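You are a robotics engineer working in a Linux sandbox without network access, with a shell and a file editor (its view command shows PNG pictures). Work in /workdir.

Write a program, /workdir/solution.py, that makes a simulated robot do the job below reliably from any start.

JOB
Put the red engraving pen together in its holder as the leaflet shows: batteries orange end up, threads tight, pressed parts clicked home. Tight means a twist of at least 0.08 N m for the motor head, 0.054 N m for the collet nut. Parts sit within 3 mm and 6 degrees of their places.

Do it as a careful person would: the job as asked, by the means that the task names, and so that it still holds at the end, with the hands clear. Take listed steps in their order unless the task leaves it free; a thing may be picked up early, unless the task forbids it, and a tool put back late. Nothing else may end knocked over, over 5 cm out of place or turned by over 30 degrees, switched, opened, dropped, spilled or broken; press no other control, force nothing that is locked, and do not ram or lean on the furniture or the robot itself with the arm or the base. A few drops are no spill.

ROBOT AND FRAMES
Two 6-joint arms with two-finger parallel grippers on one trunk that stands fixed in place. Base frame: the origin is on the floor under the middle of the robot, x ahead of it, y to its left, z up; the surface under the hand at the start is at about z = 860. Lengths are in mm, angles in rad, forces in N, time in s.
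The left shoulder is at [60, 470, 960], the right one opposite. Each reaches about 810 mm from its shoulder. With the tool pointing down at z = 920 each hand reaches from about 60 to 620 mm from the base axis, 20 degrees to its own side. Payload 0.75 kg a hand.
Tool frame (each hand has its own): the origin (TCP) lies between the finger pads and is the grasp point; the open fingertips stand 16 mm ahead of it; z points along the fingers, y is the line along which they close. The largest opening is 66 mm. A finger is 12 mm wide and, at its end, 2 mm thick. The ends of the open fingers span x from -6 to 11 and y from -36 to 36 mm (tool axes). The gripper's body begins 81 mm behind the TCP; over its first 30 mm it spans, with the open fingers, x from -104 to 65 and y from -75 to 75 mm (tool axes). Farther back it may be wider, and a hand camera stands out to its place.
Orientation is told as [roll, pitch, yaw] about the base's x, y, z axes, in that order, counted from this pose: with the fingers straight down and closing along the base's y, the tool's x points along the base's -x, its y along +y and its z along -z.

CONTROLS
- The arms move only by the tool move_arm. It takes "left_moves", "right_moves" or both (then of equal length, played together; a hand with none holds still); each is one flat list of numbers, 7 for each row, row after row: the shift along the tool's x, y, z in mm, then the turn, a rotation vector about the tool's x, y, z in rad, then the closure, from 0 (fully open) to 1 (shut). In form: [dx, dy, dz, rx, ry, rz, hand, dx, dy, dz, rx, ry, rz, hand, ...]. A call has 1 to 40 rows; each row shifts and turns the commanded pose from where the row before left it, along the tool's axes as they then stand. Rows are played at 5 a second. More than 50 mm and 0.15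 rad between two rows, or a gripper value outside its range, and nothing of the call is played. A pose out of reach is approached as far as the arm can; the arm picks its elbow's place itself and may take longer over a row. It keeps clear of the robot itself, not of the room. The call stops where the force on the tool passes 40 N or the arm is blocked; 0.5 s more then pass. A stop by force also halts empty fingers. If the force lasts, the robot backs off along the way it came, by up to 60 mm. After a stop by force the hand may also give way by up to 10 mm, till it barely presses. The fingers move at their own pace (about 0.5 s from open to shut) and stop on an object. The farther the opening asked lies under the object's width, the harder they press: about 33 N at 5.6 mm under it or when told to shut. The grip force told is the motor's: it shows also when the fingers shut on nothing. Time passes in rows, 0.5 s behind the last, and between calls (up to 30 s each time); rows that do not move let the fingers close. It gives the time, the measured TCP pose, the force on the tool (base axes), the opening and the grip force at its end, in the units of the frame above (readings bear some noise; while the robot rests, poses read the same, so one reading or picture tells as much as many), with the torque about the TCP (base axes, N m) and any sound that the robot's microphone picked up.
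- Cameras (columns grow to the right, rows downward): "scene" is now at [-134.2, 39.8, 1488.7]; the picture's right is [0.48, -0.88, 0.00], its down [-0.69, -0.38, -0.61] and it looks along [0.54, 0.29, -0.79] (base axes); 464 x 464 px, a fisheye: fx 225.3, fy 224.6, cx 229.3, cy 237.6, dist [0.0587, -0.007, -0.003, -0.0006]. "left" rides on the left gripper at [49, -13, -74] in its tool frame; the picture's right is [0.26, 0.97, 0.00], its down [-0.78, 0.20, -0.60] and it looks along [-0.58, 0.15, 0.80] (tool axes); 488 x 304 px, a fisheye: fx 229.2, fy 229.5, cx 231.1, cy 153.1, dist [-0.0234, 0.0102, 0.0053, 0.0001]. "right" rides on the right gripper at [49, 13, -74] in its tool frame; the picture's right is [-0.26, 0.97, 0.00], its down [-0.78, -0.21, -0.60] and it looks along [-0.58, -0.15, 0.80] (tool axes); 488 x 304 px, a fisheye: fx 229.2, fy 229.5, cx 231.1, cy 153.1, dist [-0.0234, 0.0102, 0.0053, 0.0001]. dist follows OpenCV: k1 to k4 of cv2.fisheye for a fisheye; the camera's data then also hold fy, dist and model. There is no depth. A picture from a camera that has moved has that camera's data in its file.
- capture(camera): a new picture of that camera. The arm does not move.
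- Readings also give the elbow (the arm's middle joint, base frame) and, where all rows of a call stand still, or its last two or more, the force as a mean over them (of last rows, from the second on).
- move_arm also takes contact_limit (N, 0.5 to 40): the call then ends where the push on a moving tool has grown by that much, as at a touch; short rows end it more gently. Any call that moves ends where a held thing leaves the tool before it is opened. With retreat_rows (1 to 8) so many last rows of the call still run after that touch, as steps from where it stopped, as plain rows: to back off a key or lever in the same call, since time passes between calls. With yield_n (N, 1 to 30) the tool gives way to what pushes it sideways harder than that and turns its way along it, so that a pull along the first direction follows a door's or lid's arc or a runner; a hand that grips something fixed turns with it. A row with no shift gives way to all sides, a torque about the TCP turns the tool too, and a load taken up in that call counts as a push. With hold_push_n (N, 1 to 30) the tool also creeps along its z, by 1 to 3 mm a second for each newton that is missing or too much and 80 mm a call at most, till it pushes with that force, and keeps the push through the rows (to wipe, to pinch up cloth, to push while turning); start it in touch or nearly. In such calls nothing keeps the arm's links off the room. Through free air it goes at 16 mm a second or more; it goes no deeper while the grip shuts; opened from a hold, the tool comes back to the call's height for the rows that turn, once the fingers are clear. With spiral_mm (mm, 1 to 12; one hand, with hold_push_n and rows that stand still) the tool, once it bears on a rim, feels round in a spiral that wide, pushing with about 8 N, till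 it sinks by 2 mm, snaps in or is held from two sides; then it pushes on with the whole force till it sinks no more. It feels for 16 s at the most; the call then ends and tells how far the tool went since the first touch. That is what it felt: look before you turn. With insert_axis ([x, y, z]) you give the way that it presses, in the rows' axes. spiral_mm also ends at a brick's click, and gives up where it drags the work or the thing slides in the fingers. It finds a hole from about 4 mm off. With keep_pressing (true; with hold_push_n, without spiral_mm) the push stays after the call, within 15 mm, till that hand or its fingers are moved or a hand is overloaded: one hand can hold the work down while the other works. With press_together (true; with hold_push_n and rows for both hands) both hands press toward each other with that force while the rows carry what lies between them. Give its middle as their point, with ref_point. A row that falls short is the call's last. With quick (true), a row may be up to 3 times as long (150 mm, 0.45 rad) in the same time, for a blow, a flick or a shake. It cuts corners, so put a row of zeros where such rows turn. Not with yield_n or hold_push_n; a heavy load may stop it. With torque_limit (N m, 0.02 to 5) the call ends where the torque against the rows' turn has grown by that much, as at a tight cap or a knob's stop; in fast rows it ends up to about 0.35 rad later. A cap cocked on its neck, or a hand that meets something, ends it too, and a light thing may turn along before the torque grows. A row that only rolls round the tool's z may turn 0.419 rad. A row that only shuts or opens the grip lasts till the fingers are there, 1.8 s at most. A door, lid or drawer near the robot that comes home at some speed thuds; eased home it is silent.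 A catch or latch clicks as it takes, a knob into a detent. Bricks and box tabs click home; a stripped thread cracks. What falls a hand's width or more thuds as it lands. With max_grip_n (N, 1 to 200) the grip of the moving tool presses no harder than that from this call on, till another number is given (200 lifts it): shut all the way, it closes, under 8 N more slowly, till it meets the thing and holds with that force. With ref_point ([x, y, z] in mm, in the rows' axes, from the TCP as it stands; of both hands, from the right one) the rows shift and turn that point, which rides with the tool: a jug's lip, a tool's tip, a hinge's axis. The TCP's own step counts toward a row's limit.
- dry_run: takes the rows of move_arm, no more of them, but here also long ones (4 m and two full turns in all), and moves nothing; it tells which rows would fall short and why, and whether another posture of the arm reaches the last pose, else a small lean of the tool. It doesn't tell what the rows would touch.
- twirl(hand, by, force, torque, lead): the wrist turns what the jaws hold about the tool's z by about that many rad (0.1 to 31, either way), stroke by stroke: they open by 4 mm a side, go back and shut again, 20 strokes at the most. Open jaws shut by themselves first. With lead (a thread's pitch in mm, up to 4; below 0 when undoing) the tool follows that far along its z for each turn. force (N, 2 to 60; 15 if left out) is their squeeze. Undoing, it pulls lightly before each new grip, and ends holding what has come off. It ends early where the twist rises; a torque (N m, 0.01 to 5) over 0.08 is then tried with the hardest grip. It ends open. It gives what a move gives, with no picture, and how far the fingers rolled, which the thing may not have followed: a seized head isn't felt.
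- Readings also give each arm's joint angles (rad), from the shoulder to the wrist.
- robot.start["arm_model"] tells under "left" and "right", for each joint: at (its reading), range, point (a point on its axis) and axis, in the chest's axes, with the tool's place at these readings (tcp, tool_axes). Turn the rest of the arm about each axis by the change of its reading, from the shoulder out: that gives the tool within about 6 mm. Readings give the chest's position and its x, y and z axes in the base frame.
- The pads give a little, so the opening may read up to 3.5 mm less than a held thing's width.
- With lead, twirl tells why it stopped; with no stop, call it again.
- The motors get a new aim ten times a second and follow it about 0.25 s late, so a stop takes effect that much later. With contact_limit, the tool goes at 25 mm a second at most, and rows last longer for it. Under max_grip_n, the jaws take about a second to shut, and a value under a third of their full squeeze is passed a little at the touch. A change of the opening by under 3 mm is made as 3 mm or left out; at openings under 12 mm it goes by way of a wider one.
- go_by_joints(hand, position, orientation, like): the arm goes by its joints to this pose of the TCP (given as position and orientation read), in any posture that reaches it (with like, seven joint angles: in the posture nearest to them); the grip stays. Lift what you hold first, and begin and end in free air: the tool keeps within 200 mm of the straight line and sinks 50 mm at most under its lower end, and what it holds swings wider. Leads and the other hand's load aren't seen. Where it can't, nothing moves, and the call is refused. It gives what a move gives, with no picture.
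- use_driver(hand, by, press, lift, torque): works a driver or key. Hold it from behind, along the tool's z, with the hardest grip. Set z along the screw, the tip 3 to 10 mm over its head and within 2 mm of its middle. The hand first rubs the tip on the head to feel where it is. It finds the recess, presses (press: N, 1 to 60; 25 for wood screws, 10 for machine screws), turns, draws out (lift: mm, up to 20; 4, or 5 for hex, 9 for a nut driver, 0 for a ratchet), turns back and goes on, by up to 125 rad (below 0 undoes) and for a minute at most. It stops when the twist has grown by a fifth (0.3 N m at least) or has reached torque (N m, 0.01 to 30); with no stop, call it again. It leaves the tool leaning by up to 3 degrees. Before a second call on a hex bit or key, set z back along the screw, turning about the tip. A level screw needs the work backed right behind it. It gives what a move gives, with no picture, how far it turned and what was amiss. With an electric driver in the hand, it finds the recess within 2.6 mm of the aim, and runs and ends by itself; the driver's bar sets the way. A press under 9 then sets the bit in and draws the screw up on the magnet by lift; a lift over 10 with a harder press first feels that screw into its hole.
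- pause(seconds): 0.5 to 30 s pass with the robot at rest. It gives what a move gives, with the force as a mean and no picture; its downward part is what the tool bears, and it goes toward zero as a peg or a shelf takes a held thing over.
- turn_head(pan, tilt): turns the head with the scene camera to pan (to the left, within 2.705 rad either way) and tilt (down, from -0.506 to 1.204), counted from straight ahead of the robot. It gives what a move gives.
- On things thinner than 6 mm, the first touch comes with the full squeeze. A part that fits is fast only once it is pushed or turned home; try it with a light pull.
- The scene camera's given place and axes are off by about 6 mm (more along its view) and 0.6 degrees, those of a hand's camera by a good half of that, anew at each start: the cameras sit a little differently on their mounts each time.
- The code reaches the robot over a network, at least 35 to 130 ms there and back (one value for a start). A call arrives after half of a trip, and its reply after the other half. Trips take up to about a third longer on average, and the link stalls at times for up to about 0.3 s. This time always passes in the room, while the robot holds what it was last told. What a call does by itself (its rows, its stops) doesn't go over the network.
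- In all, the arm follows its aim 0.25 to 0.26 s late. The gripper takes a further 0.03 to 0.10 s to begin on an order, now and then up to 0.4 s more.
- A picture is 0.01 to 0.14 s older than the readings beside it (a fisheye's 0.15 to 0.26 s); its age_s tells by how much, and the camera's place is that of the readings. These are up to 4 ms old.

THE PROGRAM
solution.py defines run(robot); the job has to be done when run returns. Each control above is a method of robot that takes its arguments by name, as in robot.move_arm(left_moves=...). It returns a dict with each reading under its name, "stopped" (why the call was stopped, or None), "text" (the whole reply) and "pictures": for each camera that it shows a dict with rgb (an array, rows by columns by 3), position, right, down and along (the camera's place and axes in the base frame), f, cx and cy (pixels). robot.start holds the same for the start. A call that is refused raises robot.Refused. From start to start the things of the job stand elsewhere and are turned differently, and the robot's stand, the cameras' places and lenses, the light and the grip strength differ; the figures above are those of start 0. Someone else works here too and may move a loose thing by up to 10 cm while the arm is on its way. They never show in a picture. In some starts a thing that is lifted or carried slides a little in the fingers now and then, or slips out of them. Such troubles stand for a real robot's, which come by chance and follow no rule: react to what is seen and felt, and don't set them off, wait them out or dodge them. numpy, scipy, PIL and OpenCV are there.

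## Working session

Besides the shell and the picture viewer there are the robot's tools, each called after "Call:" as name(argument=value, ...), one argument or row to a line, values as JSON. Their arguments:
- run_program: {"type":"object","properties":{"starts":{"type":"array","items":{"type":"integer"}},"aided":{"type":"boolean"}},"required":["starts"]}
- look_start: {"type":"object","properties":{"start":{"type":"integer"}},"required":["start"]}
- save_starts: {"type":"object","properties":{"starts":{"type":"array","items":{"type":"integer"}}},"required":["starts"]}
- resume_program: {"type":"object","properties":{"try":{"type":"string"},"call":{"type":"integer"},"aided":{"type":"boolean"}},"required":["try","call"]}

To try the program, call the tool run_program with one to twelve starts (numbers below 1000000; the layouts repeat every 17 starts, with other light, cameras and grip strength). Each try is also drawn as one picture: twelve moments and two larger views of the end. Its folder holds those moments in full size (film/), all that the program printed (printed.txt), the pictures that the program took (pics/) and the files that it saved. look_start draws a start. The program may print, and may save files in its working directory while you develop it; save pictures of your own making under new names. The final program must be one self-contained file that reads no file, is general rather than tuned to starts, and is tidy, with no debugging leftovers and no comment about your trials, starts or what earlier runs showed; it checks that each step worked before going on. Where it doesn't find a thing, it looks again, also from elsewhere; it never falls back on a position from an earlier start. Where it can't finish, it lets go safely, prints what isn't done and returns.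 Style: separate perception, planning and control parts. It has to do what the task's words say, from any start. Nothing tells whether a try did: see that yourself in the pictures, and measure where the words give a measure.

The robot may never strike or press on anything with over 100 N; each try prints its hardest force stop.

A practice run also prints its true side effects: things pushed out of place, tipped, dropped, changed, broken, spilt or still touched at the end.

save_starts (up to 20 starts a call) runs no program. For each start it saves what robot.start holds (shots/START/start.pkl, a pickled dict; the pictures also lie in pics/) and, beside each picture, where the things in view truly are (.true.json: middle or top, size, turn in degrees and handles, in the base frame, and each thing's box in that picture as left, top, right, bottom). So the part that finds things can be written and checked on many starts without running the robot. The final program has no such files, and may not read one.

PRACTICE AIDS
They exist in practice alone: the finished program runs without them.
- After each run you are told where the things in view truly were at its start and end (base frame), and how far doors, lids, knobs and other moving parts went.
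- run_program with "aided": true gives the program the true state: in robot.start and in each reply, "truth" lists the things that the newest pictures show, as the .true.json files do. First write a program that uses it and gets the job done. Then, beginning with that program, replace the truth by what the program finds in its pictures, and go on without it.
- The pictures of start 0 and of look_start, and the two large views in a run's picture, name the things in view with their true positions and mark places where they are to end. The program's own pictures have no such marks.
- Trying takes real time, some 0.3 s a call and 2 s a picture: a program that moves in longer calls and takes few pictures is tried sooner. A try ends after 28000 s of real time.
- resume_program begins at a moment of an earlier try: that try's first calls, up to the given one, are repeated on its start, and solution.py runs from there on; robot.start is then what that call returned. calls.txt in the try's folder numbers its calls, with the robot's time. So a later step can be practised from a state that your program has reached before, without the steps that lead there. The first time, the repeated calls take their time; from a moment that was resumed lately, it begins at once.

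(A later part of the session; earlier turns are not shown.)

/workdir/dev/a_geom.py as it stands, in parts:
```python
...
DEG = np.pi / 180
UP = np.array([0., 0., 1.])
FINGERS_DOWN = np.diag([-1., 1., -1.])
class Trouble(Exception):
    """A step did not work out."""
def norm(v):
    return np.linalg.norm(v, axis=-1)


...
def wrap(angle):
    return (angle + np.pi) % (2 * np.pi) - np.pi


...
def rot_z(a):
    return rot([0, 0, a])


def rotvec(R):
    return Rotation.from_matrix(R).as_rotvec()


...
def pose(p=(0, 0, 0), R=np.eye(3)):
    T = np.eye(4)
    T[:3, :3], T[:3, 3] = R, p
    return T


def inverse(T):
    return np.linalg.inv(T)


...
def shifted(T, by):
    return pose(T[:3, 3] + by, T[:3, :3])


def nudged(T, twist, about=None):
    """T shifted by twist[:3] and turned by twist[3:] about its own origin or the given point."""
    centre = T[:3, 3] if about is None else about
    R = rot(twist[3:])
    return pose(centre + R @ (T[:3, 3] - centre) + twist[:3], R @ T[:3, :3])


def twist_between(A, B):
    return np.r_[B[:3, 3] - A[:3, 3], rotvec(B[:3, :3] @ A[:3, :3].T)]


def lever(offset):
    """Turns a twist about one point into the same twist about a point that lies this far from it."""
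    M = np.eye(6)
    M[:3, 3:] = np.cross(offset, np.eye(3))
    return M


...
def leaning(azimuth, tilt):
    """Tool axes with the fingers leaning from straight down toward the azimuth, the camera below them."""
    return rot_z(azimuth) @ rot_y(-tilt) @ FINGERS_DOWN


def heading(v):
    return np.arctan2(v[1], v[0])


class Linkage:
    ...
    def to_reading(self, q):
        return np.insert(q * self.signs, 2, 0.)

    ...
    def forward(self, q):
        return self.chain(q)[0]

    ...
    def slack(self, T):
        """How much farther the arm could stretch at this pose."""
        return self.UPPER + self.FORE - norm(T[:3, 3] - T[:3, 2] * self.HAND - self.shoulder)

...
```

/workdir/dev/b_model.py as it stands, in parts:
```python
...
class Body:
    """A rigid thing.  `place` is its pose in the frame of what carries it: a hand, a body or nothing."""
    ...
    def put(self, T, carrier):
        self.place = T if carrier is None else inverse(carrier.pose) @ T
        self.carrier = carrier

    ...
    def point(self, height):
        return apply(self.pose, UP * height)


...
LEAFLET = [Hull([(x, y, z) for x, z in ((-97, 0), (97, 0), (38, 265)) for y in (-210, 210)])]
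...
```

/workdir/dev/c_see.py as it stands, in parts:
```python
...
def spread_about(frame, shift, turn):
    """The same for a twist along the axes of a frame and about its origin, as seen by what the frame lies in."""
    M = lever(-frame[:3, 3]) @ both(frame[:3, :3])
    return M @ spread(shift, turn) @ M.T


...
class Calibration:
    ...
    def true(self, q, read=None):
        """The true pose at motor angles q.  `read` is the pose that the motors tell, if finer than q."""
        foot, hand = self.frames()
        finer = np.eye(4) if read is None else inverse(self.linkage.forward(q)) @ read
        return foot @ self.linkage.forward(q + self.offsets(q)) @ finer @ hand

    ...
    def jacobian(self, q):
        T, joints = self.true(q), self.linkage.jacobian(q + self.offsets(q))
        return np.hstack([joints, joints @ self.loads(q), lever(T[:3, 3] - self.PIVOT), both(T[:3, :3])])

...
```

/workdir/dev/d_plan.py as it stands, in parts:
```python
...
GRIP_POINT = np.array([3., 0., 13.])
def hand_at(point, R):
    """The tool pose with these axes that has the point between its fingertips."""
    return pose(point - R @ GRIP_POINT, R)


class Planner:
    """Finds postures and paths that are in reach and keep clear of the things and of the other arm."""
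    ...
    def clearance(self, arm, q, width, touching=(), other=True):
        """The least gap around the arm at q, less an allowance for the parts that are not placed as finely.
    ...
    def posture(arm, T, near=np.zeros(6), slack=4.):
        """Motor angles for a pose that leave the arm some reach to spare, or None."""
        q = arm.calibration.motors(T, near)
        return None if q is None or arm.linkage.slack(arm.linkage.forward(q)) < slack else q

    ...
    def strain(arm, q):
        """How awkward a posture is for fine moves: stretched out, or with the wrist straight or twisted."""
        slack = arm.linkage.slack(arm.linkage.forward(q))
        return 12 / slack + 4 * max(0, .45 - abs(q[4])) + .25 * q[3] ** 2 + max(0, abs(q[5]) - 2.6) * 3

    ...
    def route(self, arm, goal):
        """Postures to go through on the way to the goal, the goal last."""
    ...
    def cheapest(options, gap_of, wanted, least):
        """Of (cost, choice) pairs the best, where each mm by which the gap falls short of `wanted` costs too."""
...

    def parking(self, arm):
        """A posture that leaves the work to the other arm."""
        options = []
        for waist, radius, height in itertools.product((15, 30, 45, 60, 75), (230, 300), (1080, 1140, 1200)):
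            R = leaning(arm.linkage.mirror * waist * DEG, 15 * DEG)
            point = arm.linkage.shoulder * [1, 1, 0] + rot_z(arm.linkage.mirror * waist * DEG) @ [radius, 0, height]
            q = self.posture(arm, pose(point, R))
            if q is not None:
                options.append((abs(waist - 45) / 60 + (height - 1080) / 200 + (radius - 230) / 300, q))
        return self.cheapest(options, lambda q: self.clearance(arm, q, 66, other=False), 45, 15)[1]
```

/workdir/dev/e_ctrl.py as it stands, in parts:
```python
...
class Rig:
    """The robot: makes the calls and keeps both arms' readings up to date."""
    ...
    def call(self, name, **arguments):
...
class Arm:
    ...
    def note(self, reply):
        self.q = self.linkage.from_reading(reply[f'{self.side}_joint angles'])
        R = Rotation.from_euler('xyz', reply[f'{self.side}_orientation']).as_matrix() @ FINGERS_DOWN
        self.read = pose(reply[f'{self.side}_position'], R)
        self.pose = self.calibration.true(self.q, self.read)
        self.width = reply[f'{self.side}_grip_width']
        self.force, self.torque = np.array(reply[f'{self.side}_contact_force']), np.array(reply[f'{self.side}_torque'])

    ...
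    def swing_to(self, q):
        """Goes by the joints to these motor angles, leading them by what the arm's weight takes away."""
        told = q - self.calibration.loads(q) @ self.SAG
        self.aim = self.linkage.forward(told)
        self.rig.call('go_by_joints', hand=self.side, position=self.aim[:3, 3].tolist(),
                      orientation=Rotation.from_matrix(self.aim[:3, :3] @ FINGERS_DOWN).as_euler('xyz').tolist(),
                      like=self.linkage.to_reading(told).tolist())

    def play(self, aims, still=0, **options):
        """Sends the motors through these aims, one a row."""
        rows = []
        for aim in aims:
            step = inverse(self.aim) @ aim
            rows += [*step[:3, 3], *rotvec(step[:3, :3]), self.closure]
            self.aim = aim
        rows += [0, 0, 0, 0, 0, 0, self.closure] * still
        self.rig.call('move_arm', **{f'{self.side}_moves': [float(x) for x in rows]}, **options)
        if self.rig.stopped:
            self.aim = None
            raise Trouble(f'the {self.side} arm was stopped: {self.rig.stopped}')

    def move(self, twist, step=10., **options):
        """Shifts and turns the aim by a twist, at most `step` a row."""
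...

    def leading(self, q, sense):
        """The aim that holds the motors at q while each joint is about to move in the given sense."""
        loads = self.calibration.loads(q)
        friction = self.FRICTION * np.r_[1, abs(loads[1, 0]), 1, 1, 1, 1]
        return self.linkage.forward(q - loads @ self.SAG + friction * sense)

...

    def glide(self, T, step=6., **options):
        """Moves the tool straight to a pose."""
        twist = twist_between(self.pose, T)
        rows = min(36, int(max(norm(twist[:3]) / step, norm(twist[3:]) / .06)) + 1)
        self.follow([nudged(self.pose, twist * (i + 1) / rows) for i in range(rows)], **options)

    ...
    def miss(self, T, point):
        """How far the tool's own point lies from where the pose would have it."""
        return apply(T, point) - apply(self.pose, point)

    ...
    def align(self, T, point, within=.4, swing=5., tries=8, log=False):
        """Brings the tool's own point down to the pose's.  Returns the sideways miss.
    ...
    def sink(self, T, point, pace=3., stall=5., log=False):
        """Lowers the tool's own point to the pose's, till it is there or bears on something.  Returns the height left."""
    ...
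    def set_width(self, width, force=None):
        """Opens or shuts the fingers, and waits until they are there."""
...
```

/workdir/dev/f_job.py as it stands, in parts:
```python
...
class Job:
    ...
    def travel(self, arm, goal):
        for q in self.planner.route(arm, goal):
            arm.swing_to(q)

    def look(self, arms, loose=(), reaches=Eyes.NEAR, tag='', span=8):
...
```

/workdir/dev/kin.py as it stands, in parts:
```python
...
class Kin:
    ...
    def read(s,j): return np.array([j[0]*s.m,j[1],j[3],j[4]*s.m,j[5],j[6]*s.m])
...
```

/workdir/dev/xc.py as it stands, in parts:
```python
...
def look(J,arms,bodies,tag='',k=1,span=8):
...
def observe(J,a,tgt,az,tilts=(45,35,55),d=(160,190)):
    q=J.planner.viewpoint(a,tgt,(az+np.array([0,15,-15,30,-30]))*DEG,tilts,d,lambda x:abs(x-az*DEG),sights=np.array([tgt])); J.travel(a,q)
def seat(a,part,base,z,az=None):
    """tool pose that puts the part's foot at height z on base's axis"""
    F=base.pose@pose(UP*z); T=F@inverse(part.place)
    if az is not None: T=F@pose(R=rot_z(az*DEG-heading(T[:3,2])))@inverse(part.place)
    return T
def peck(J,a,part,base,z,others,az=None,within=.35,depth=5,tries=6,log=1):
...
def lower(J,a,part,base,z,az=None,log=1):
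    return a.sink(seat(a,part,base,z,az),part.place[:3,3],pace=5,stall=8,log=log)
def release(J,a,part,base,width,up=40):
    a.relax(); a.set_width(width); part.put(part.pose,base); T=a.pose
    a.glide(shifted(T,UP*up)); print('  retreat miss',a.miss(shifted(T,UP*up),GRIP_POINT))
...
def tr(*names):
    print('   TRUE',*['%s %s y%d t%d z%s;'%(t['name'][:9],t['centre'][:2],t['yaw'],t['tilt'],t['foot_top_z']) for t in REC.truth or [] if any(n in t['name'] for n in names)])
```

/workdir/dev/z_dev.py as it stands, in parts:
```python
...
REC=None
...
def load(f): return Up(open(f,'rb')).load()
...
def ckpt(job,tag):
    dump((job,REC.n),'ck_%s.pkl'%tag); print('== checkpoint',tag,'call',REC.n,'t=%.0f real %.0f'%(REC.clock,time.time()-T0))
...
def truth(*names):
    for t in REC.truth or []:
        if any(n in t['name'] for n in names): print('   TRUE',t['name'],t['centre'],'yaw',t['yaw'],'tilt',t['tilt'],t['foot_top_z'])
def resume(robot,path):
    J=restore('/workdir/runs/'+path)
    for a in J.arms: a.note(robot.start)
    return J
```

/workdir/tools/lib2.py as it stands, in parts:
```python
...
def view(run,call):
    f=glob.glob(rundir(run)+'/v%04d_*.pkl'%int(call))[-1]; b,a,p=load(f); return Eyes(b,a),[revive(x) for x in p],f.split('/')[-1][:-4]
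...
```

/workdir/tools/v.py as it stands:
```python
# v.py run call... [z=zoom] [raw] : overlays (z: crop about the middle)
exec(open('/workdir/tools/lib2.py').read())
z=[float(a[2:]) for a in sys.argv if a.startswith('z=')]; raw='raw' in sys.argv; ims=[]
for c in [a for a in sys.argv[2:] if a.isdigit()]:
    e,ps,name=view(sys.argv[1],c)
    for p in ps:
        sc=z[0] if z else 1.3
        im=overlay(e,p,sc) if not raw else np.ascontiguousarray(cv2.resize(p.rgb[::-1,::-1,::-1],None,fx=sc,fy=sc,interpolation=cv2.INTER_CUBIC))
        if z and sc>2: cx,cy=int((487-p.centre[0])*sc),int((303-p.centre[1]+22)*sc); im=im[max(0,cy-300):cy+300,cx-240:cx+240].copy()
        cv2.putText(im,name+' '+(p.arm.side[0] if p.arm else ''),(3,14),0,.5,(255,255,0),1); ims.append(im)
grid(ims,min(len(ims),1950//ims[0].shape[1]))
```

View /workdir/tmp/a.png

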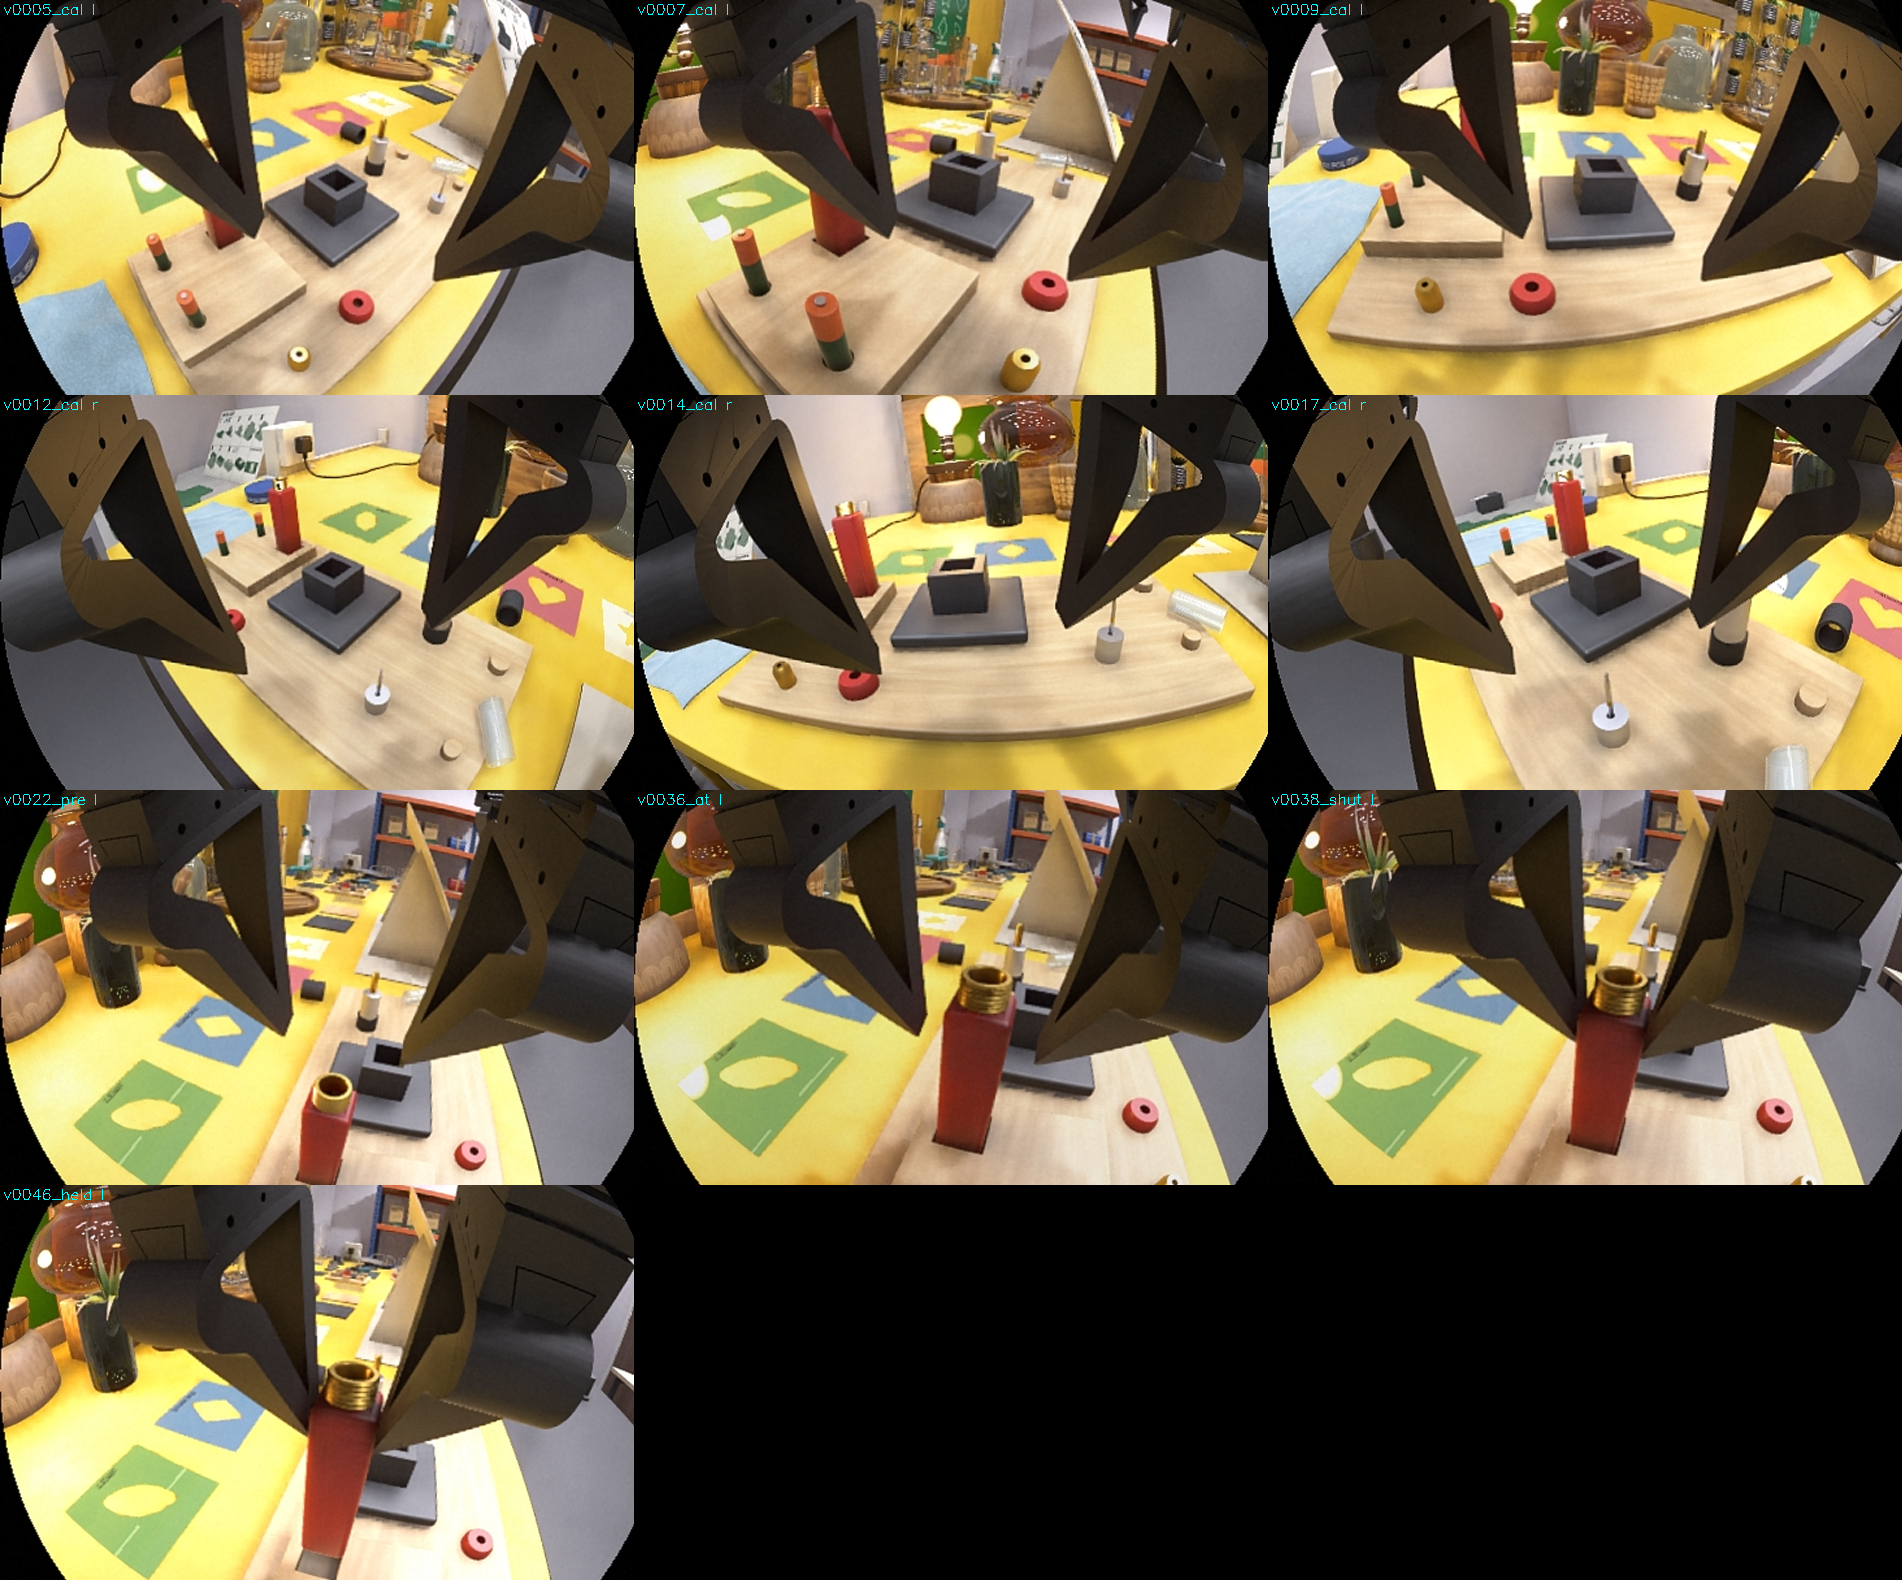

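```bash
cd /workdir && python - <<'E'
s=open('dev/e_ctrl.py').read()
old=s[s.index("    def leading(self"):s.index("    def glide(self")]
new='''    def leading(self, q, sense, push=0.):
        """The aim that holds the motors at q while each joint is about to move in the given sense.

        With `push`, the fingertips also press straight down with that force.
        """
        loads, J = self.calibration.loads(q), self.linkage.jacobian(q)
        friction = self.FRICTION * np.r_[1, abs(loads[1, 0]), 1, 1, 1, 1]
        rise = (lever(self.linkage.forward(q)[:3, :3] @ GRIP_POINT) @ J)[2]
        return self.linkage.forward(q - loads @ self.SAG + friction * sense - push * rise / self.STIFFNESS)

    def follow(self, poses, still=0, **options):
        """Moves the tool through these poses, one a row, leading each joint by its friction."""
        if self.aim is None:
            self.swing_to(self.q)
        path = [self.motors(T) for T in [self.pose] + poses]
        steps = np.diff(path, axis=0)
        senses = np.tanh(8 * steps / (norm(steps)[:, None] + 1e-6))
        self.play([self.leading(path[0], .7 * senses[0])] + [self.leading(q, sense) for q, sense in zip(path[1:], senses)], still, **options)

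    def motors(self, T):
        q = self.calibration.motors(T, self.q)
        if q is None:
            raise Trouble(f'a pose is out of the {self.side} arm\\'s reach')
        return q

    def press(self, T, push, still=2):
        """Holds the tool toward a pose while it presses down."""
        q = self.motors(T)
        down = self.motors(shifted(T, -UP)) - q
        self.move(twist_between(self.aim, self.leading(q, np.tanh(8 * down / norm(down)), push)), 4., still=still)

'''
s=s.replace(old,new)
s=s.replace('''        for aim in aims:
            step = inverse(self.aim) @ aim
            rows += [*step[:3, 3], *rotvec(step[:3, :3]), self.closure]
            self.aim = aim
''','''        for aim in aims:
            twist = twist_between(self.aim, aim)
            parts = int(max(norm(twist[:3]) / 45, norm(twist[3:]) / .14)) + 1
            for _ in range(parts):
                rows += [*twist.reshape(2, 3).dot(self.aim[:3, :3]).ravel() / parts, self.closure]
                self.aim = nudged(self.aim, twist / parts)
''')
open('dev/e_ctrl.py','w').write(s)

s=open('dev/d_plan.py').read()
s=s.replace('''    def parking(self, arm):''','''    def grasp(self, part, poses, height, tilts, opening, seat, spins, turns):
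        """The best way to take a part that has one of these (equal) poses and bring it upright to the seat.

        Returns the arm, the part's pose, the tool's pose in the part's frame and the azimuth at the seat.
        """
        options = []
        for arm, flipped, (rank, tilt) in itertools.product(self.arms, (0, 1), enumerate(tilts)):
            held = hand_at(UP * height, leaning(0, tilt * DEG) @ rot_z(np.pi * flipped))
            toward, places = heading(seat[:3, 3] - arm.linkage.shoulder), []
            for turn in turns:
                q = self.posture(arm, seat @ pose(R=rot_z(turn)) @ held, slack=25)
                if q is not None:
                    places.append((self.strain(arm, q) + abs(wrap(turn - toward)), turn))
            for T, spin in itertools.product(poses, spins) if places else ():
                grip = pose(R=rot_z(spin)) @ held
                q = self.posture(arm, T @ grip, slack=10)
                slant = abs((T @ grip)[2, 1])
                if q is not None and slant < .45 and (T @ grip)[2, 2] < -.3:
                    cost = min(places)[0] + self.strain(arm, q) + .15 * rank + .6 * flipped + 3 * slant
                    options.append((cost, (arm, T, grip, min(places)[1], q)))

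        def gap_of(choice):
            arm, T, grip, _, q = choice
            above = self.posture(arm, shifted(T @ grip, UP * 40), q)
            return -1 if above is None else min(self.clearance(arm, at, opening, [part], other=False) for at in (q, above))

        cost, best = self.cheapest(options, gap_of, 6, -1)
        return best and best[:4]

    def parking(self, arm):''')
open('dev/d_plan.py','w').write(s)
E
cat >> dev/xc.py <<'E'
def lying(centre,head,length):
    a=np.array([np.cos(head*DEG),np.sin(head*DEG),0]); return pose(np.array(centre)-a*length/2,np.c_[-UP,np.cross(a,-UP),a])
def doubt2(b):
    Rw=b.pose[:3,:3].T
    return spread_about(pose(UP*b.length/2,Rw),(2,2,1),(2,2,8))
_doubt=doubt
def doubt(J,b,k=1): return doubt2(b)*k*k if b.carrier is None else _doubt(J,b,k)
def take(J,a,part,grip,opening,force,top=25,lift=50,log=0,within=.7):
    g=lambda d=0:shifted(part.pose@grip,UP*d)
    print('take',part.name,a.side,'clearance',J.planner.clearance(a,J.planner.posture(a,g()),opening,[part]),'slack',a.linkage.slack(g()),'tool z',g()[:3,2])
    J.travel(a,J.planner.posture(a,g(top+25))); a.set_width(opening)
    if part.carrier is None: look(J,[a],[part],'far')
    a.glide(g(top)); look(J,[a],[part],'pre')
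    n=REC.n; a.glide(g(4)); a.align(g(4),GRIP_POINT,within,min(5,(opening-part.wide)/2-1.5),log=log); a.sink(g(),GRIP_POINT,log=log); print('  lowered',REC.n-n,a.miss(g(),GRIP_POINT))
    a.set_width(0,force); print('  grip',a.width,a.miss(g(),GRIP_POINT))
    look(J,[a],[part],'shut'); part.put(part.pose,a); T=a.pose
    a.follow([shifted(T,UP*d) for d in (2,4,7,10,13,16,20,25,30,38,lift)]); print('  lift miss',a.miss(shifted(T,UP*lift),GRIP_POINT))
def park(J,a): J.travel(a,J.planner.parking(a))
def push(J,a,part,base,z,az,forces):
    foot=part.place[:3,3]; T=seat(a,part,base,z,az)
    for f in forces:
        left=-a.miss(T,foot)[2]
        a.press(shifted(T,UP*max(left-2,0)),f); print('  push',f,a.miss(T,foot),twist_between(a.pose,T)[3:]/DEG,a.force,a.width)
E
cat > dev/x15.py <<'E'
def main(robot):
    J=resume(robot,'024_start13/ck_t20.pkl'); L,R=J.arms; P=J.planner
    b=J.parts['barrel']; H=J.holder; m=J.parts['motor head']; s=J.parts['sleeve']
    J.obstacles.append(Body('leaflet',LEAFLET,pose((322,-509,860))))
    R.set_width(40); R.glide(shifted(R.pose,UP*50-R.pose[:3,2]*20))
    s.place=lying((456,-201,872.9),7,28); J.bodies.append(s)
    t=time.process_time()
    a,T,grip,az=P.grasp(s,[s.place,lying((456,-201,872.9),187,28)],16,(60,70,50,80,90,100),42,m.pose@pose(UP*16),np.arange(0,360,15)*DEG,np.arange(0,360,15)*DEG); s.place=T
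    print('plan',time.process_time()-t,a.side,az/DEG,grip); az/=DEG
    take(J,a,s,grip,42,15,log=1); truth('sleeve')
    J.travel(a,P.posture(a,seat(a,s,m,66+25,az)))
    observe(J,L,m.point(50),-45,(55,45,65))
    look(J,[L,R],[b,s],'hover'); truth('sleeve'); ckpt(J,'held')
    a.glide(seat(a,s,m,66+5,az)); look(J,[L,R],[b,s],'hover')
    if not peck(J,a,s,m,43,[b],az): return
    print('left',lower(J,a,s,m,15,az))
    look(J,[L,R],[b,s],'in'); truth('sleeve'); ckpt(J,'on')
    push(J,a,s,m,15,az,(5,10,15,20,25))
    look(J,[L,R],[b,s],'pushed'); truth('sleeve')
    release(J,a,s,m,42,50)
    look(J,[L,R],[H,b,s],'free'); truth('sleeve','holder'); ckpt(J,'sleeve')
E
./mk x15
```

```text
(no output)
```

Call:
resume_program(
  try="024_start13",
  call=346,
  aided=true,
)

```text
start 13: the program ran to its end; ended at 496 s after 18 calls; force stops 0; side effects: ek grip is still touched; picture: runs/025_start13/film.png
truly, at the start (base frame, mm): battery barrel middle [383.0, 34.0, 917.0], turned -90.0 degrees; battery middle [383.0, 89.0, 891.0], turned -90.0 degrees; battery middle [328.0, 89.0, 891.0], turned -90.0 degrees; rubber grip sleeve middle [456.0, -201.0, 872.0], turned 97.0 degrees; motor head middle [380.0, -152.0, 902.0], turned -90.0 degrees; nose ring middle [275.0, -5.0, 873.0], turned -90.0 degrees; yellow-banded burr middle [295.0, -152.0, 893.0], turned -90.0 degrees; collet nut middle [271.0, 52.0, 877.0], turned -90.0 degrees; clear guard cap middle [321.0, -233.0, 878.0], turned -53.0 degrees; pen parts board middle [335.0, -60.0, 872.0], turned -90.0 degrees; assembly holder middle [355.0, -60.0, 890.0], turned -90.0 degrees; engraving pen leaflet middle [322.0, -509.0, 993.0], turned -90.0 degrees; polishing cloth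 middle [335.0, 246.0, 861.0], its own corners [[236.0, 353.0, 861.0], [225.0, 159.0, 861.0], [422.0, 146.0, 862.0], [433.0, 340.0, 862.0]], 100% lying open; heart stencil middle [530.0, -235.0, 860.0], turned -94.0 degrees; star stencil middle [535.0, -370.0, 860.0], turned -87.0 degrees; leaf stencil middle [530.0, 35.0, 860.0], turned -92.0 degrees
truly, at the end (base frame, mm): battery barrel middle [356.0, -60.0, 929.0], turned -94.0 degrees; rubber grip sleeve middle [454.0, -200.0, 923.0], turned 93.0 degrees; motor head middle [356.0, -60.0, 1000.0], turned -83.0 degrees; nose ring middle [275.0, -5.0, 873.0], turned -90.0 degrees; collet nut middle [272.0, 52.0, 877.0], turned -90.0 degrees; clear guard cap middle [321.0, -233.0, 878.0], turned -53.0 degrees; heart stencil middle [530.0, -235.0, 860.0], turned -94.0 degrees; diamond stencil middle [535.0, -100.0, 860.0], turned -88.0 degrees; pen parts board middle [335.0, -60.0, 872.0], turned -90.0 degrees; assembly holder middle [356.0, -60.0, 890.0], turned -91.0 degrees; star stencil middle [535.0, -370.0, 860.0], turned -87.0 degrees; polishing cloth middle [335.0, 246.0, 861.0], its own corners [[236.0, 353.0, 861.0], [225.0, 159.0, 861.0], [422.0, 146.0, 862.0], [433.0, 340.0, 862.0]], 100% lying open; leaf stencil middle [530.0, 35.0, 860.0], turned -92.0 degrees; wooden pestle middle [705.0, -232.0, 950.0], turned -85.0 degrees; wooden mortar middle [710.0, -222.0, 912.0], turned -90.0 degrees; air plant middle [691.0, -101.0, 1011.0], turned -90.0 degrees
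truly, parts that move: top left drawer unit drawer slides from 0 (shut) to 475 (open) mm: 0 at the start, 0 to 0 on the way, 0 at the end
```

```bash
cd /workdir && ./pr 25 150
```

```text
plan 0.30937192 right 59.99999999999999 [[ -0.17 -0.26 0.95 -11.86]
 [ -0.04 0.97 0.25 -3.18]
 [ -0.98 0. -0.17 21.21]
 [ 0. 0. 0. 1. ]]
take sleeve right clearance 3.875719752600162 slack 121.08057338160853 tool z [ 0.2 -0.23 -0.95]
 look 353 far cpu 0.2 r [ 1.79 0.36 2.1 0.14 -0.32 0.14] 0.65
 sleeve [ 468.68 -198.87 871.79] axis [-56.85 -7.1 ] yaw -172.8 moved [-1.22 0.43 -1.11 -0.05 0.37 0.12] 0.75/48
 look 356 pre cpu 0.2 r [-0.02 0.07 0.03 0.02 -0. 0.03] 0.65
 sleeve [ 468.76 -198.7 871.56] axis [-56.86 -7. ] yaw -172.9 moved [ 0.08 0.17 -0.24 -0.02 0.2 -0.1 ] 0.71/51
 align 357 [-0.08 0.24 0.8 ] [-0.13 -0.1 0.02]
 sink 357 [-0.08 0.24 -3.2 ] [0.2 1.1 2.8]
 sink 358 [ 0.41 0.47 -0.71] [0.9 0.7 2.3]
 sink 359 [0.44 0.51 1.3 ] [ 0.3 -0.6 0.9]
 lowered 3 [0.44 0.51 1.3 ]
 grip 15.0 [0.04 1.28 2.48]
 look 362 shut cpu 0.2 r [ 0.13 0.72 -0.03 0.03 -0.08 0.16] 0.30
 sleeve [ 468.1 -202.55 871.5 ] axis [-56.95 -6.24] yaw -171.3 moved [-0.65 -3.85 -0.06 0.03 -0.35 -0.77] 0.26/37
 lift miss [0.19 0.32 0.54]
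 TRUE rubber grip sleeve [454.0, -200.0, 922.0] yaw 95.0 tilt 90 [908.0, 935.0]
REFUSED 364 go_by_joints it found no way there; nothing moved
Traceback (most recent call last):
 File "solution.py", line 1210, in run
 try: main(REC)
 ~~~~^^^^^
 File "solution.py", line 1314, in main
 J.travel(a,P.posture(a,seat(a,s,m,66+25,az)))
 ~~~~~~~~^^^^^^^^^^^^^^^^^^^^^^^^^^^^^^^^^^^^^
 File "solution.py", line 1133, in travel
 arm.swing_to(q)
 ~~~~~~~~~~~~^^^
 File "solution.py", line 988, in swing_to
 self.rig.call('go_by_joints', hand=self.side, position=self.aim[:3, 3].tolist(),
 ~~~~~~~~~~~~~^^^^^^^^^^^^^^^^^^^^^^^^^^^^^^^^^^^^^^^^^^^^^^^^^^^^^^^^^^^^^^^^^^^
 File "solution.py", line 934, in call
 raise Trouble(f'{name} was refused: {refusal}') from None
<run_path>.Trouble: go_by_joints was refused: it found no way there; nothing moved
calls 364 real 27
 
```

```bash
cd /workdir && python tools/v.py 25 353 356 362 z=3 && cp tmp/a.png tmp/b.png && python tools/v.py 25 353 356 362 z=3 raw && python -c "
import cv2,numpy as np
cv2.imwrite('tmp/a.png',np.vstack([cv2.imread('tmp/a.png'),cv2.imread('tmp/b.png')]))"; tail -3 runs/025_start13/calls.txt | cut -c1-600; python tools/cq.py 25 r 362 364; cat tools/cq.py | head -20
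```

```text
361 490.2 s pause
362 490.3 s capture
363 493.4 s move_arm
363 mo 12 dc   1.6 -83.6 -87.9  18.7 136.7 -46.7 | dq   0.0 -61.0 -75.0  19.0 128.0 -47.0 | c-q   2.2 -31.0 -15.8  -2.2   7.0   0.5 | tau  0.12 -1.84 -0.87 -0.10  0.33  0.00
# cq.py run side from to : commanded vs read joints
exec(open('/workdir/tools/lib2.py').read())
log=pickle.load(open(rundir(sys.argv[1])+'/log.pkl','rb')); s={'l':'left','r':'right'}[sys.argv[2]]
K=Linkage(s,np.array([60,470 if s=='left' else -470,960.])); aim=None; pc=pq=None
for n,name,kw,d in log:
    if s+'_position' not in d or name=='capture': continue
    q=K.from_reading(d[s+'_joint angles'])
    if name=='go_by_joints' and kw['hand']==s: aim=pose(kw['position'],Rotation.from_euler('xyz',kw['orientation']).as_matrix()@FINGERS_DOWN)
    m=np.array(kw.get(s+'_moves',[])).reshape(-1,7)
    if aim is None: continue
    for r in m: aim=aim@pose(r[:3],rot(r[3:6]))
    c=K.solve(aim,q)
    if c is None: continue
    f=lambda v:' '.join('%5.1f'%x for x in v*1e3)
    if int(sys.argv[3])<=n<=int(sys.argv[4]) and pc is not None:
        J=K.jacobian(q); tau=J.T@np.r_[d[s+'_contact_force'],np.array(d[s+'_torque'])*1e3]
        print(n,name[:2],'%2d'%len(m),'dc',f(c-pc),'| dq',f(q-pq),'| c-q',f(c-q),'| tau',' '.join('%5.2f'%x for x in -tau/1e3))
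    pc,pq=c,q
```

View /workdir/tmp/a.png

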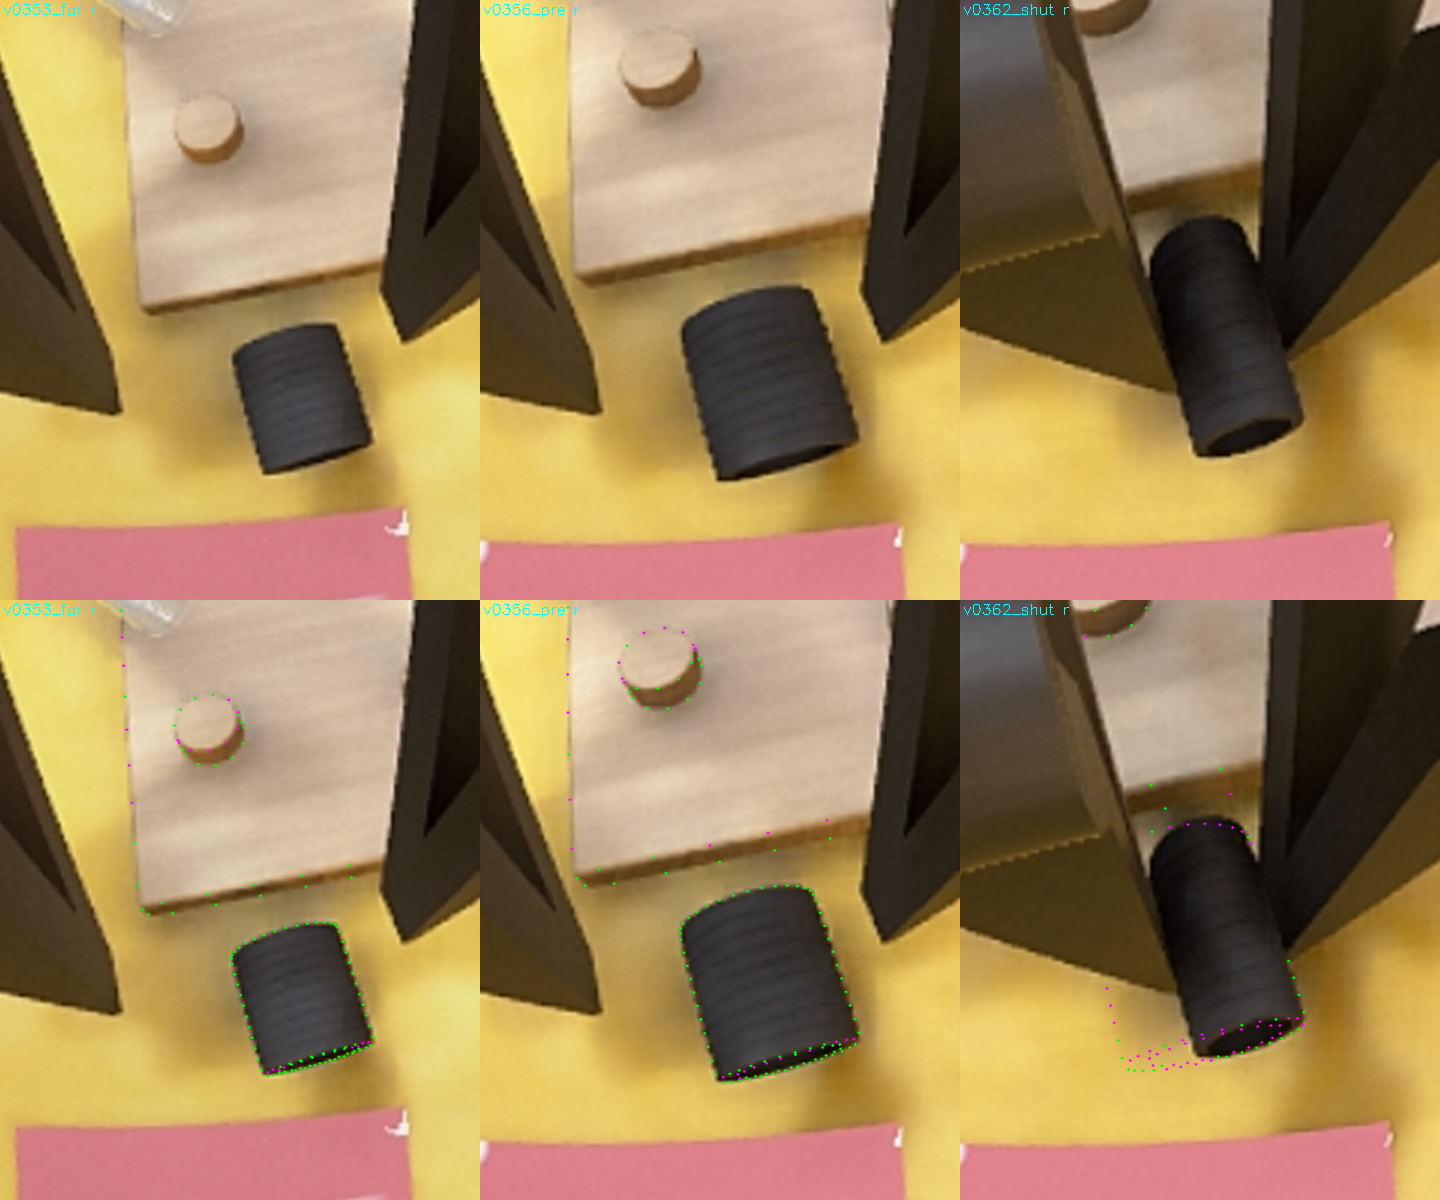

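```bash
cd /workdir && python - <<'E'
exec(open('/workdir/tools/lib2.py').read()); exec(open('/workdir/dev/xc.py').read())
for s in (0,1,3,7,8,9,13):
    for f in glob.glob(f'shots/{s}/pics/*.true.json'):
        d=json.load(open(f)); d=d if isinstance(d,list) else d.get('things',d)
        print(s,[(t['name'][:8],t['size'],t['foot_top_z'],t['tilt']) for t in d if 'sleeve' in t['name'] or 'cap' in t['name']]); break
e,p,_=view(25,362); L,R=e.arms; s=[b for b in e.bodies if b.name=='sleeve'][0]; m=[b for b in e.bodies if b.name=='motor head'][0]
log=pickle.load(open('runs/025_start13/log.pkl','rb')); s.put(s.pose,R); R.note(log[-1][3]); L.note(log[-1][3])
P=Planner(e.bodies,[Body('leaflet',LEAFLET,pose((322,-509,860)))],e.arms)
q=P.posture(R,seat(R,s,m,91,60)); print(R.q,q); r=P.route(R,q); print(r)
for t in np.linspace(0,1,6): print(R.linkage.forward(R.q+(r[0]-R.q)*t)[:3,3])
E
```

```text
0 [('rubber g', [26.0, 26.0, 28.0], [860.0, 888.0], 0), ('clear gu', [20.0, 20.0, 46.0], [869.0, 889.0], 90)]
1 [('rubber g', [26.0, 26.0, 28.0], [869.0, 897.0], 0), ('clear gu', [20.0, 20.0, 46.0], [860.0, 880.0], 90)]
3 [('rubber g', [26.0, 26.0, 28.0], [869.0, 897.0], 0), ('clear gu', [20.0, 20.0, 46.0], [869.0, 889.0], 90)]
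7 [('rubber g', [26.0, 26.0, 28.0], [869.0, 897.0], 0), ('clear gu', [20.0, 20.0, 46.0], [860.0, 880.0], 90)]
8 [('rubber g', [26.0, 26.0, 28.0], [855.0, 890.0], 90), ('clear gu', [20.0, 20.0, 46.0], [857.0, 891.0], 77)]
9 [('rubber g', [26.0, 26.0, 28.0], [857.0, 888.0], 90), ('clear gu', [20.0, 20.0, 46.0], [866.0, 891.0], 89)]
13 [('rubber g', [26.0, 26.0, 28.0], [857.0, 888.0], 90), ('clear gu', [20.0, 20.0, 46.0], [868.0, 889.0], 89)]
[ 0.74  0.44  1.41 -0.3   1.3  -2.42] [ 0.86 -0.07  2.18 -0.46 -0.43  0.43]
[array([ 0.86, -0.17,  1.45,  0.4 ,  0.47, -0.35]), array([ 0.86, -0.07,  2.18, -0.46, -0.43,  0.43])]
[ 445.7  -197.17  931.03]
[ 440.91 -146.44  985.06]
[ 429.66 -103.54 1054.76]
[ 411.07  -74.24 1137.24]
[ 385.22  -63.25 1227.73]
[ 353.23  -73.57 1320.15]
```

```bash
cd /workdir && cat > dev/x16.py <<'E'
def main(robot):
    rig=Rig.__new__(Rig); J=resume(robot,'024_start13/ck_t20.pkl'); L,R=J.arms
    q0=R.q.copy(); print(q0,L.q)
    goal=np.array([0.86,-0.17,1.45,0.4,0.47,-0.35])
    def go(q,tag):
        try: R.swing_to(np.array(q)); print(tag,'ok',R.q,'t',REC.clock); return True
        except Trouble as e: print(tag,'refused')
    for tag,q in (('goal',goal),('q5 same',np.r_[goal[:5],q0[5]]),('half',(goal+q0)/2),('q3 same',np.r_[goal[:3],q0[3],goal[4:]]),('q4 same',np.r_[goal[:4],q0[4],goal[5]]),('arm only',np.r_[goal[:3],q0[3:]])):
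        if go(q,tag): go(q0,'back')
E
./mk x16
```

```text
(no output)
```

Call:
resume_program(
  try="025_start13",
  call=363,
)

```text
start 13: the program ran to its end; ended at 516 s after 11 calls; force stops 0; side effects: ek grip is still touched; picture: runs/026_start13/film.png
truly, at the start (base frame, mm): battery barrel middle [383.0, 34.0, 917.0], turned -90.0 degrees; battery middle [383.0, 89.0, 891.0], turned -90.0 degrees; battery middle [328.0, 89.0, 891.0], turned -90.0 degrees; rubber grip sleeve middle [456.0, -201.0, 872.0], turned 97.0 degrees; motor head middle [380.0, -152.0, 902.0], turned -90.0 degrees; nose ring middle [275.0, -5.0, 873.0], turned -90.0 degrees; yellow-banded burr middle [295.0, -152.0, 893.0], turned -90.0 degrees; collet nut middle [271.0, 52.0, 877.0], turned -90.0 degrees; clear guard cap middle [321.0, -233.0, 878.0], turned -53.0 degrees; pen parts board middle [335.0, -60.0, 872.0], turned -90.0 degrees; assembly holder middle [355.0, -60.0, 890.0], turned -90.0 degrees; engraving pen leaflet middle [322.0, -509.0, 993.0], turned -90.0 degrees; polishing cloth middle [335.0, 246.0, 861.0], its own corners [[236.0, 353.0, 861.0], [225.0, 159.0, 861.0], [422.0, 146.0, 862.0], [433.0, 340.0, 862.0]], 100% lying open; heart stencil middle [530.0, -235.0, 860.0], turned -94.0 degrees; star stencil middle [535.0, -370.0, 860.0], turned -87.0 degrees; leaf stencil middle [530.0, 35.0, 860.0], turned -92.0 degrees
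truly, at the end (base frame, mm): battery barrel middle [356.0, -60.0, 929.0], turned -94.0 degrees; rubber grip sleeve middle [452.0, -200.0, 925.0], turned 86.0 degrees; motor head middle [356.0, -60.0, 1000.0], turned -83.0 degrees; nose ring middle [275.0, -5.0, 873.0], turned -90.0 degrees; collet nut middle [272.0, 52.0, 877.0], turned -90.0 degrees; clear guard cap middle [321.0, -233.0, 878.0], turned -53.0 degrees; heart stencil middle [530.0, -235.0, 860.0], turned -94.0 degrees; diamond stencil middle [535.0, -100.0, 860.0], turned -88.0 degrees; pen parts board middle [335.0, -60.0, 872.0], turned -90.0 degrees; assembly holder middle [356.0, -60.0, 890.0], turned -91.0 degrees; star stencil middle [535.0, -370.0, 860.0], turned -87.0 degrees; polishing cloth middle [335.0, 246.0, 861.0], its own corners [[236.0, 353.0, 861.0], [225.0, 159.0, 861.0], [422.0, 146.0, 862.0], [433.0, 340.0, 862.0]], 100% lying open; leaf stencil middle [530.0, 35.0, 860.0], turned -92.0 degrees; wooden mortar middle [710.0, -222.0, 912.0], turned -90.0 degrees; air plant middle [691.0, -101.0, 1011.0], turned -90.0 degrees; glass planter middle [700.0, -92.0, 917.0], turned -90.0 degrees
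truly, parts that move: top left drawer unit drawer slides from 0 (shut) to 475 (open) mm: 0 at the start, 0 to 0 on the way, 0 at the end
```

```bash
cd /workdir && ./pr 26 150
```

```text
[ 0.74 0.44 1.41 -0.3 1.3 -2.42] [-0.95 0.07 1.94 -0.56 0.48 0.81]
REFUSED 347 go_by_joints it found no way there; nothing moved
goal refused
q5 same ok [ 0.86 -0.16 1.46 0.39 0.48 -2.42] t 495.2
back ok [ 0.74 0.42 1.41 -0.3 1.29 -2.42] t 497.0
half ok [ 0.8 0.15 1.42 0.05 0.89 -1.4 ] t 498.7
back ok [ 0.73 0.44 1.41 -0.3 1.31 -2.42] t 500.4
q3 same ok [ 0.85 -0.16 1.46 -0.29 0.47 -0.36] t 504.1
back ok [ 0.73 0.45 1.41 -0.3 1.31 -2.42] t 507.8
q4 same ok [ 0.86 -0.16 1.44 0.39 1.31 -0.35] t 510.3
back ok [ 0.74 0.46 1.41 -0.3 1.31 -2.42] t 512.9
arm only ok [ 0.86 -0.16 1.44 -0.3 1.3 -2.42] t 514.3
back ok [ 0.74 0.43 1.42 -0.3 1.3 -2.42] t 515.8
calls 357 real 21
 
```

```bash
cd /workdir
python - <<'E'
s=open('/workdir/dev/f_job.py').read()
s=s.replace('''        for q in self.planner.route(arm, goal):
            arm.swing_to(q)
''','''        for q in self.planner.route(arm, goal):
            arm.travel_to(q)
''')
open('/workdir/dev/f_job.py','w').write(s)
s=open('/workdir/dev/e_ctrl.py').read()
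s=s.replace('''        self.aim = self.linkage.forward(told)
        self.rig.call('go_by_joints', hand=self.side, position=self.aim[:3, 3].tolist(),
                      orientation=Rotation.from_matrix(self.aim[:3, :3] @ FINGERS_DOWN).as_euler('xyz').tolist(),
                      like=self.linkage.to_reading(told).tolist())
''','''        aim = self.linkage.forward(told)
        self.rig.call('go_by_joints', hand=self.side, position=aim[:3, 3].tolist(),
                      orientation=Rotation.from_matrix(aim[:3, :3] @ FINGERS_DOWN).as_euler('xyz').tolist(),
                      like=self.linkage.to_reading(told).tolist())
        self.aim = aim

    def travel_to(self, q, splits=2):
        """The same, in shorter legs where the robot refuses a long one."""
        try:
            self.swing_to(q)
        except Trouble:
            if not splits:
                raise
            self.travel_to((self.q + q) / 2, splits - 1)
            self.travel_to(q, splits - 1)
''')
open('/workdir/dev/e_ctrl.py','w').write(s)
s=open('/workdir/dev/xc.py').read()
s=s.replace("""    a.set_width(0,force); print('  grip',a.width,a.miss(g(),GRIP_POINT))
    look(J,[a],[part],'shut'); part.put(part.pose,a); T=a.pose
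    a.follow([shifted(T,UP*d) for d in (2,4,7,10,13,16,20,25,30,38,lift)]); print('  lift miss',a.miss(shifted(T,UP*lift),GRIP_POINT))
def park""","""    if force is None: return
    a.set_width(0,force); print('  grip',a.width,a.miss(g(),GRIP_POINT)); lift_up(J,a,part,lift)
def lift_up(J,a,part,lift=50):
    look(J,[a],[part],'shut'); part.put(part.pose,a); T=a.pose
    a.follow([shifted(T,UP*d) for d in (2,4,7,10,13,16,20,25,30,38,lift)]); print('  lift miss',a.miss(shifted(T,UP*lift),GRIP_POINT))
def gf(a): return REC.log[-1][3][a.side+'_grip_force']
def park""")
open('/workdir/dev/xc.py','w').write(s)
E
cat > dev/x15.py <<'E'
def main(robot):
    J=resume(robot,'024_start13/ck_t20.pkl'); L,R=J.arms; P=J.planner
    b=J.parts['barrel']; H=J.holder; m=J.parts['motor head']; s=J.parts['sleeve']
    J.obstacles.append(Body('leaflet',LEAFLET,pose((322,-509,860))))
    R.set_width(40); R.glide(shifted(R.pose,UP*50-R.pose[:3,2]*20))
    s.place=lying((456,-201,872.9),7,28); J.bodies.append(s)
    a,T,grip,az=P.grasp(s,[s.place,lying((456,-201,872.9),187,28)],16,(60,70,50,80,90,100),42,m.pose@pose(UP*16),np.arange(0,360,15)*DEG,np.arange(0,360,15)*DEG); s.place=T
    take(J,a,s,grip,42,None); ckpt(J,'at')
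    for f in (1,2,4,7):
        a.set_width(0,f); w=a.width; a.play([],3); print('force',f,w,a.width,gf(a)); look(J,[a],[],'f%d'%f); a.set_width(34,200)
    for w in (25.5,25,24.5,24,23,22,20):
        a.set_width(w); a.play([],3); print('width',w,a.width,gf(a)); look(J,[a],[],'w%d'%w); a.set_width(34)
E
./mk x15
```

```text
(no output)
```

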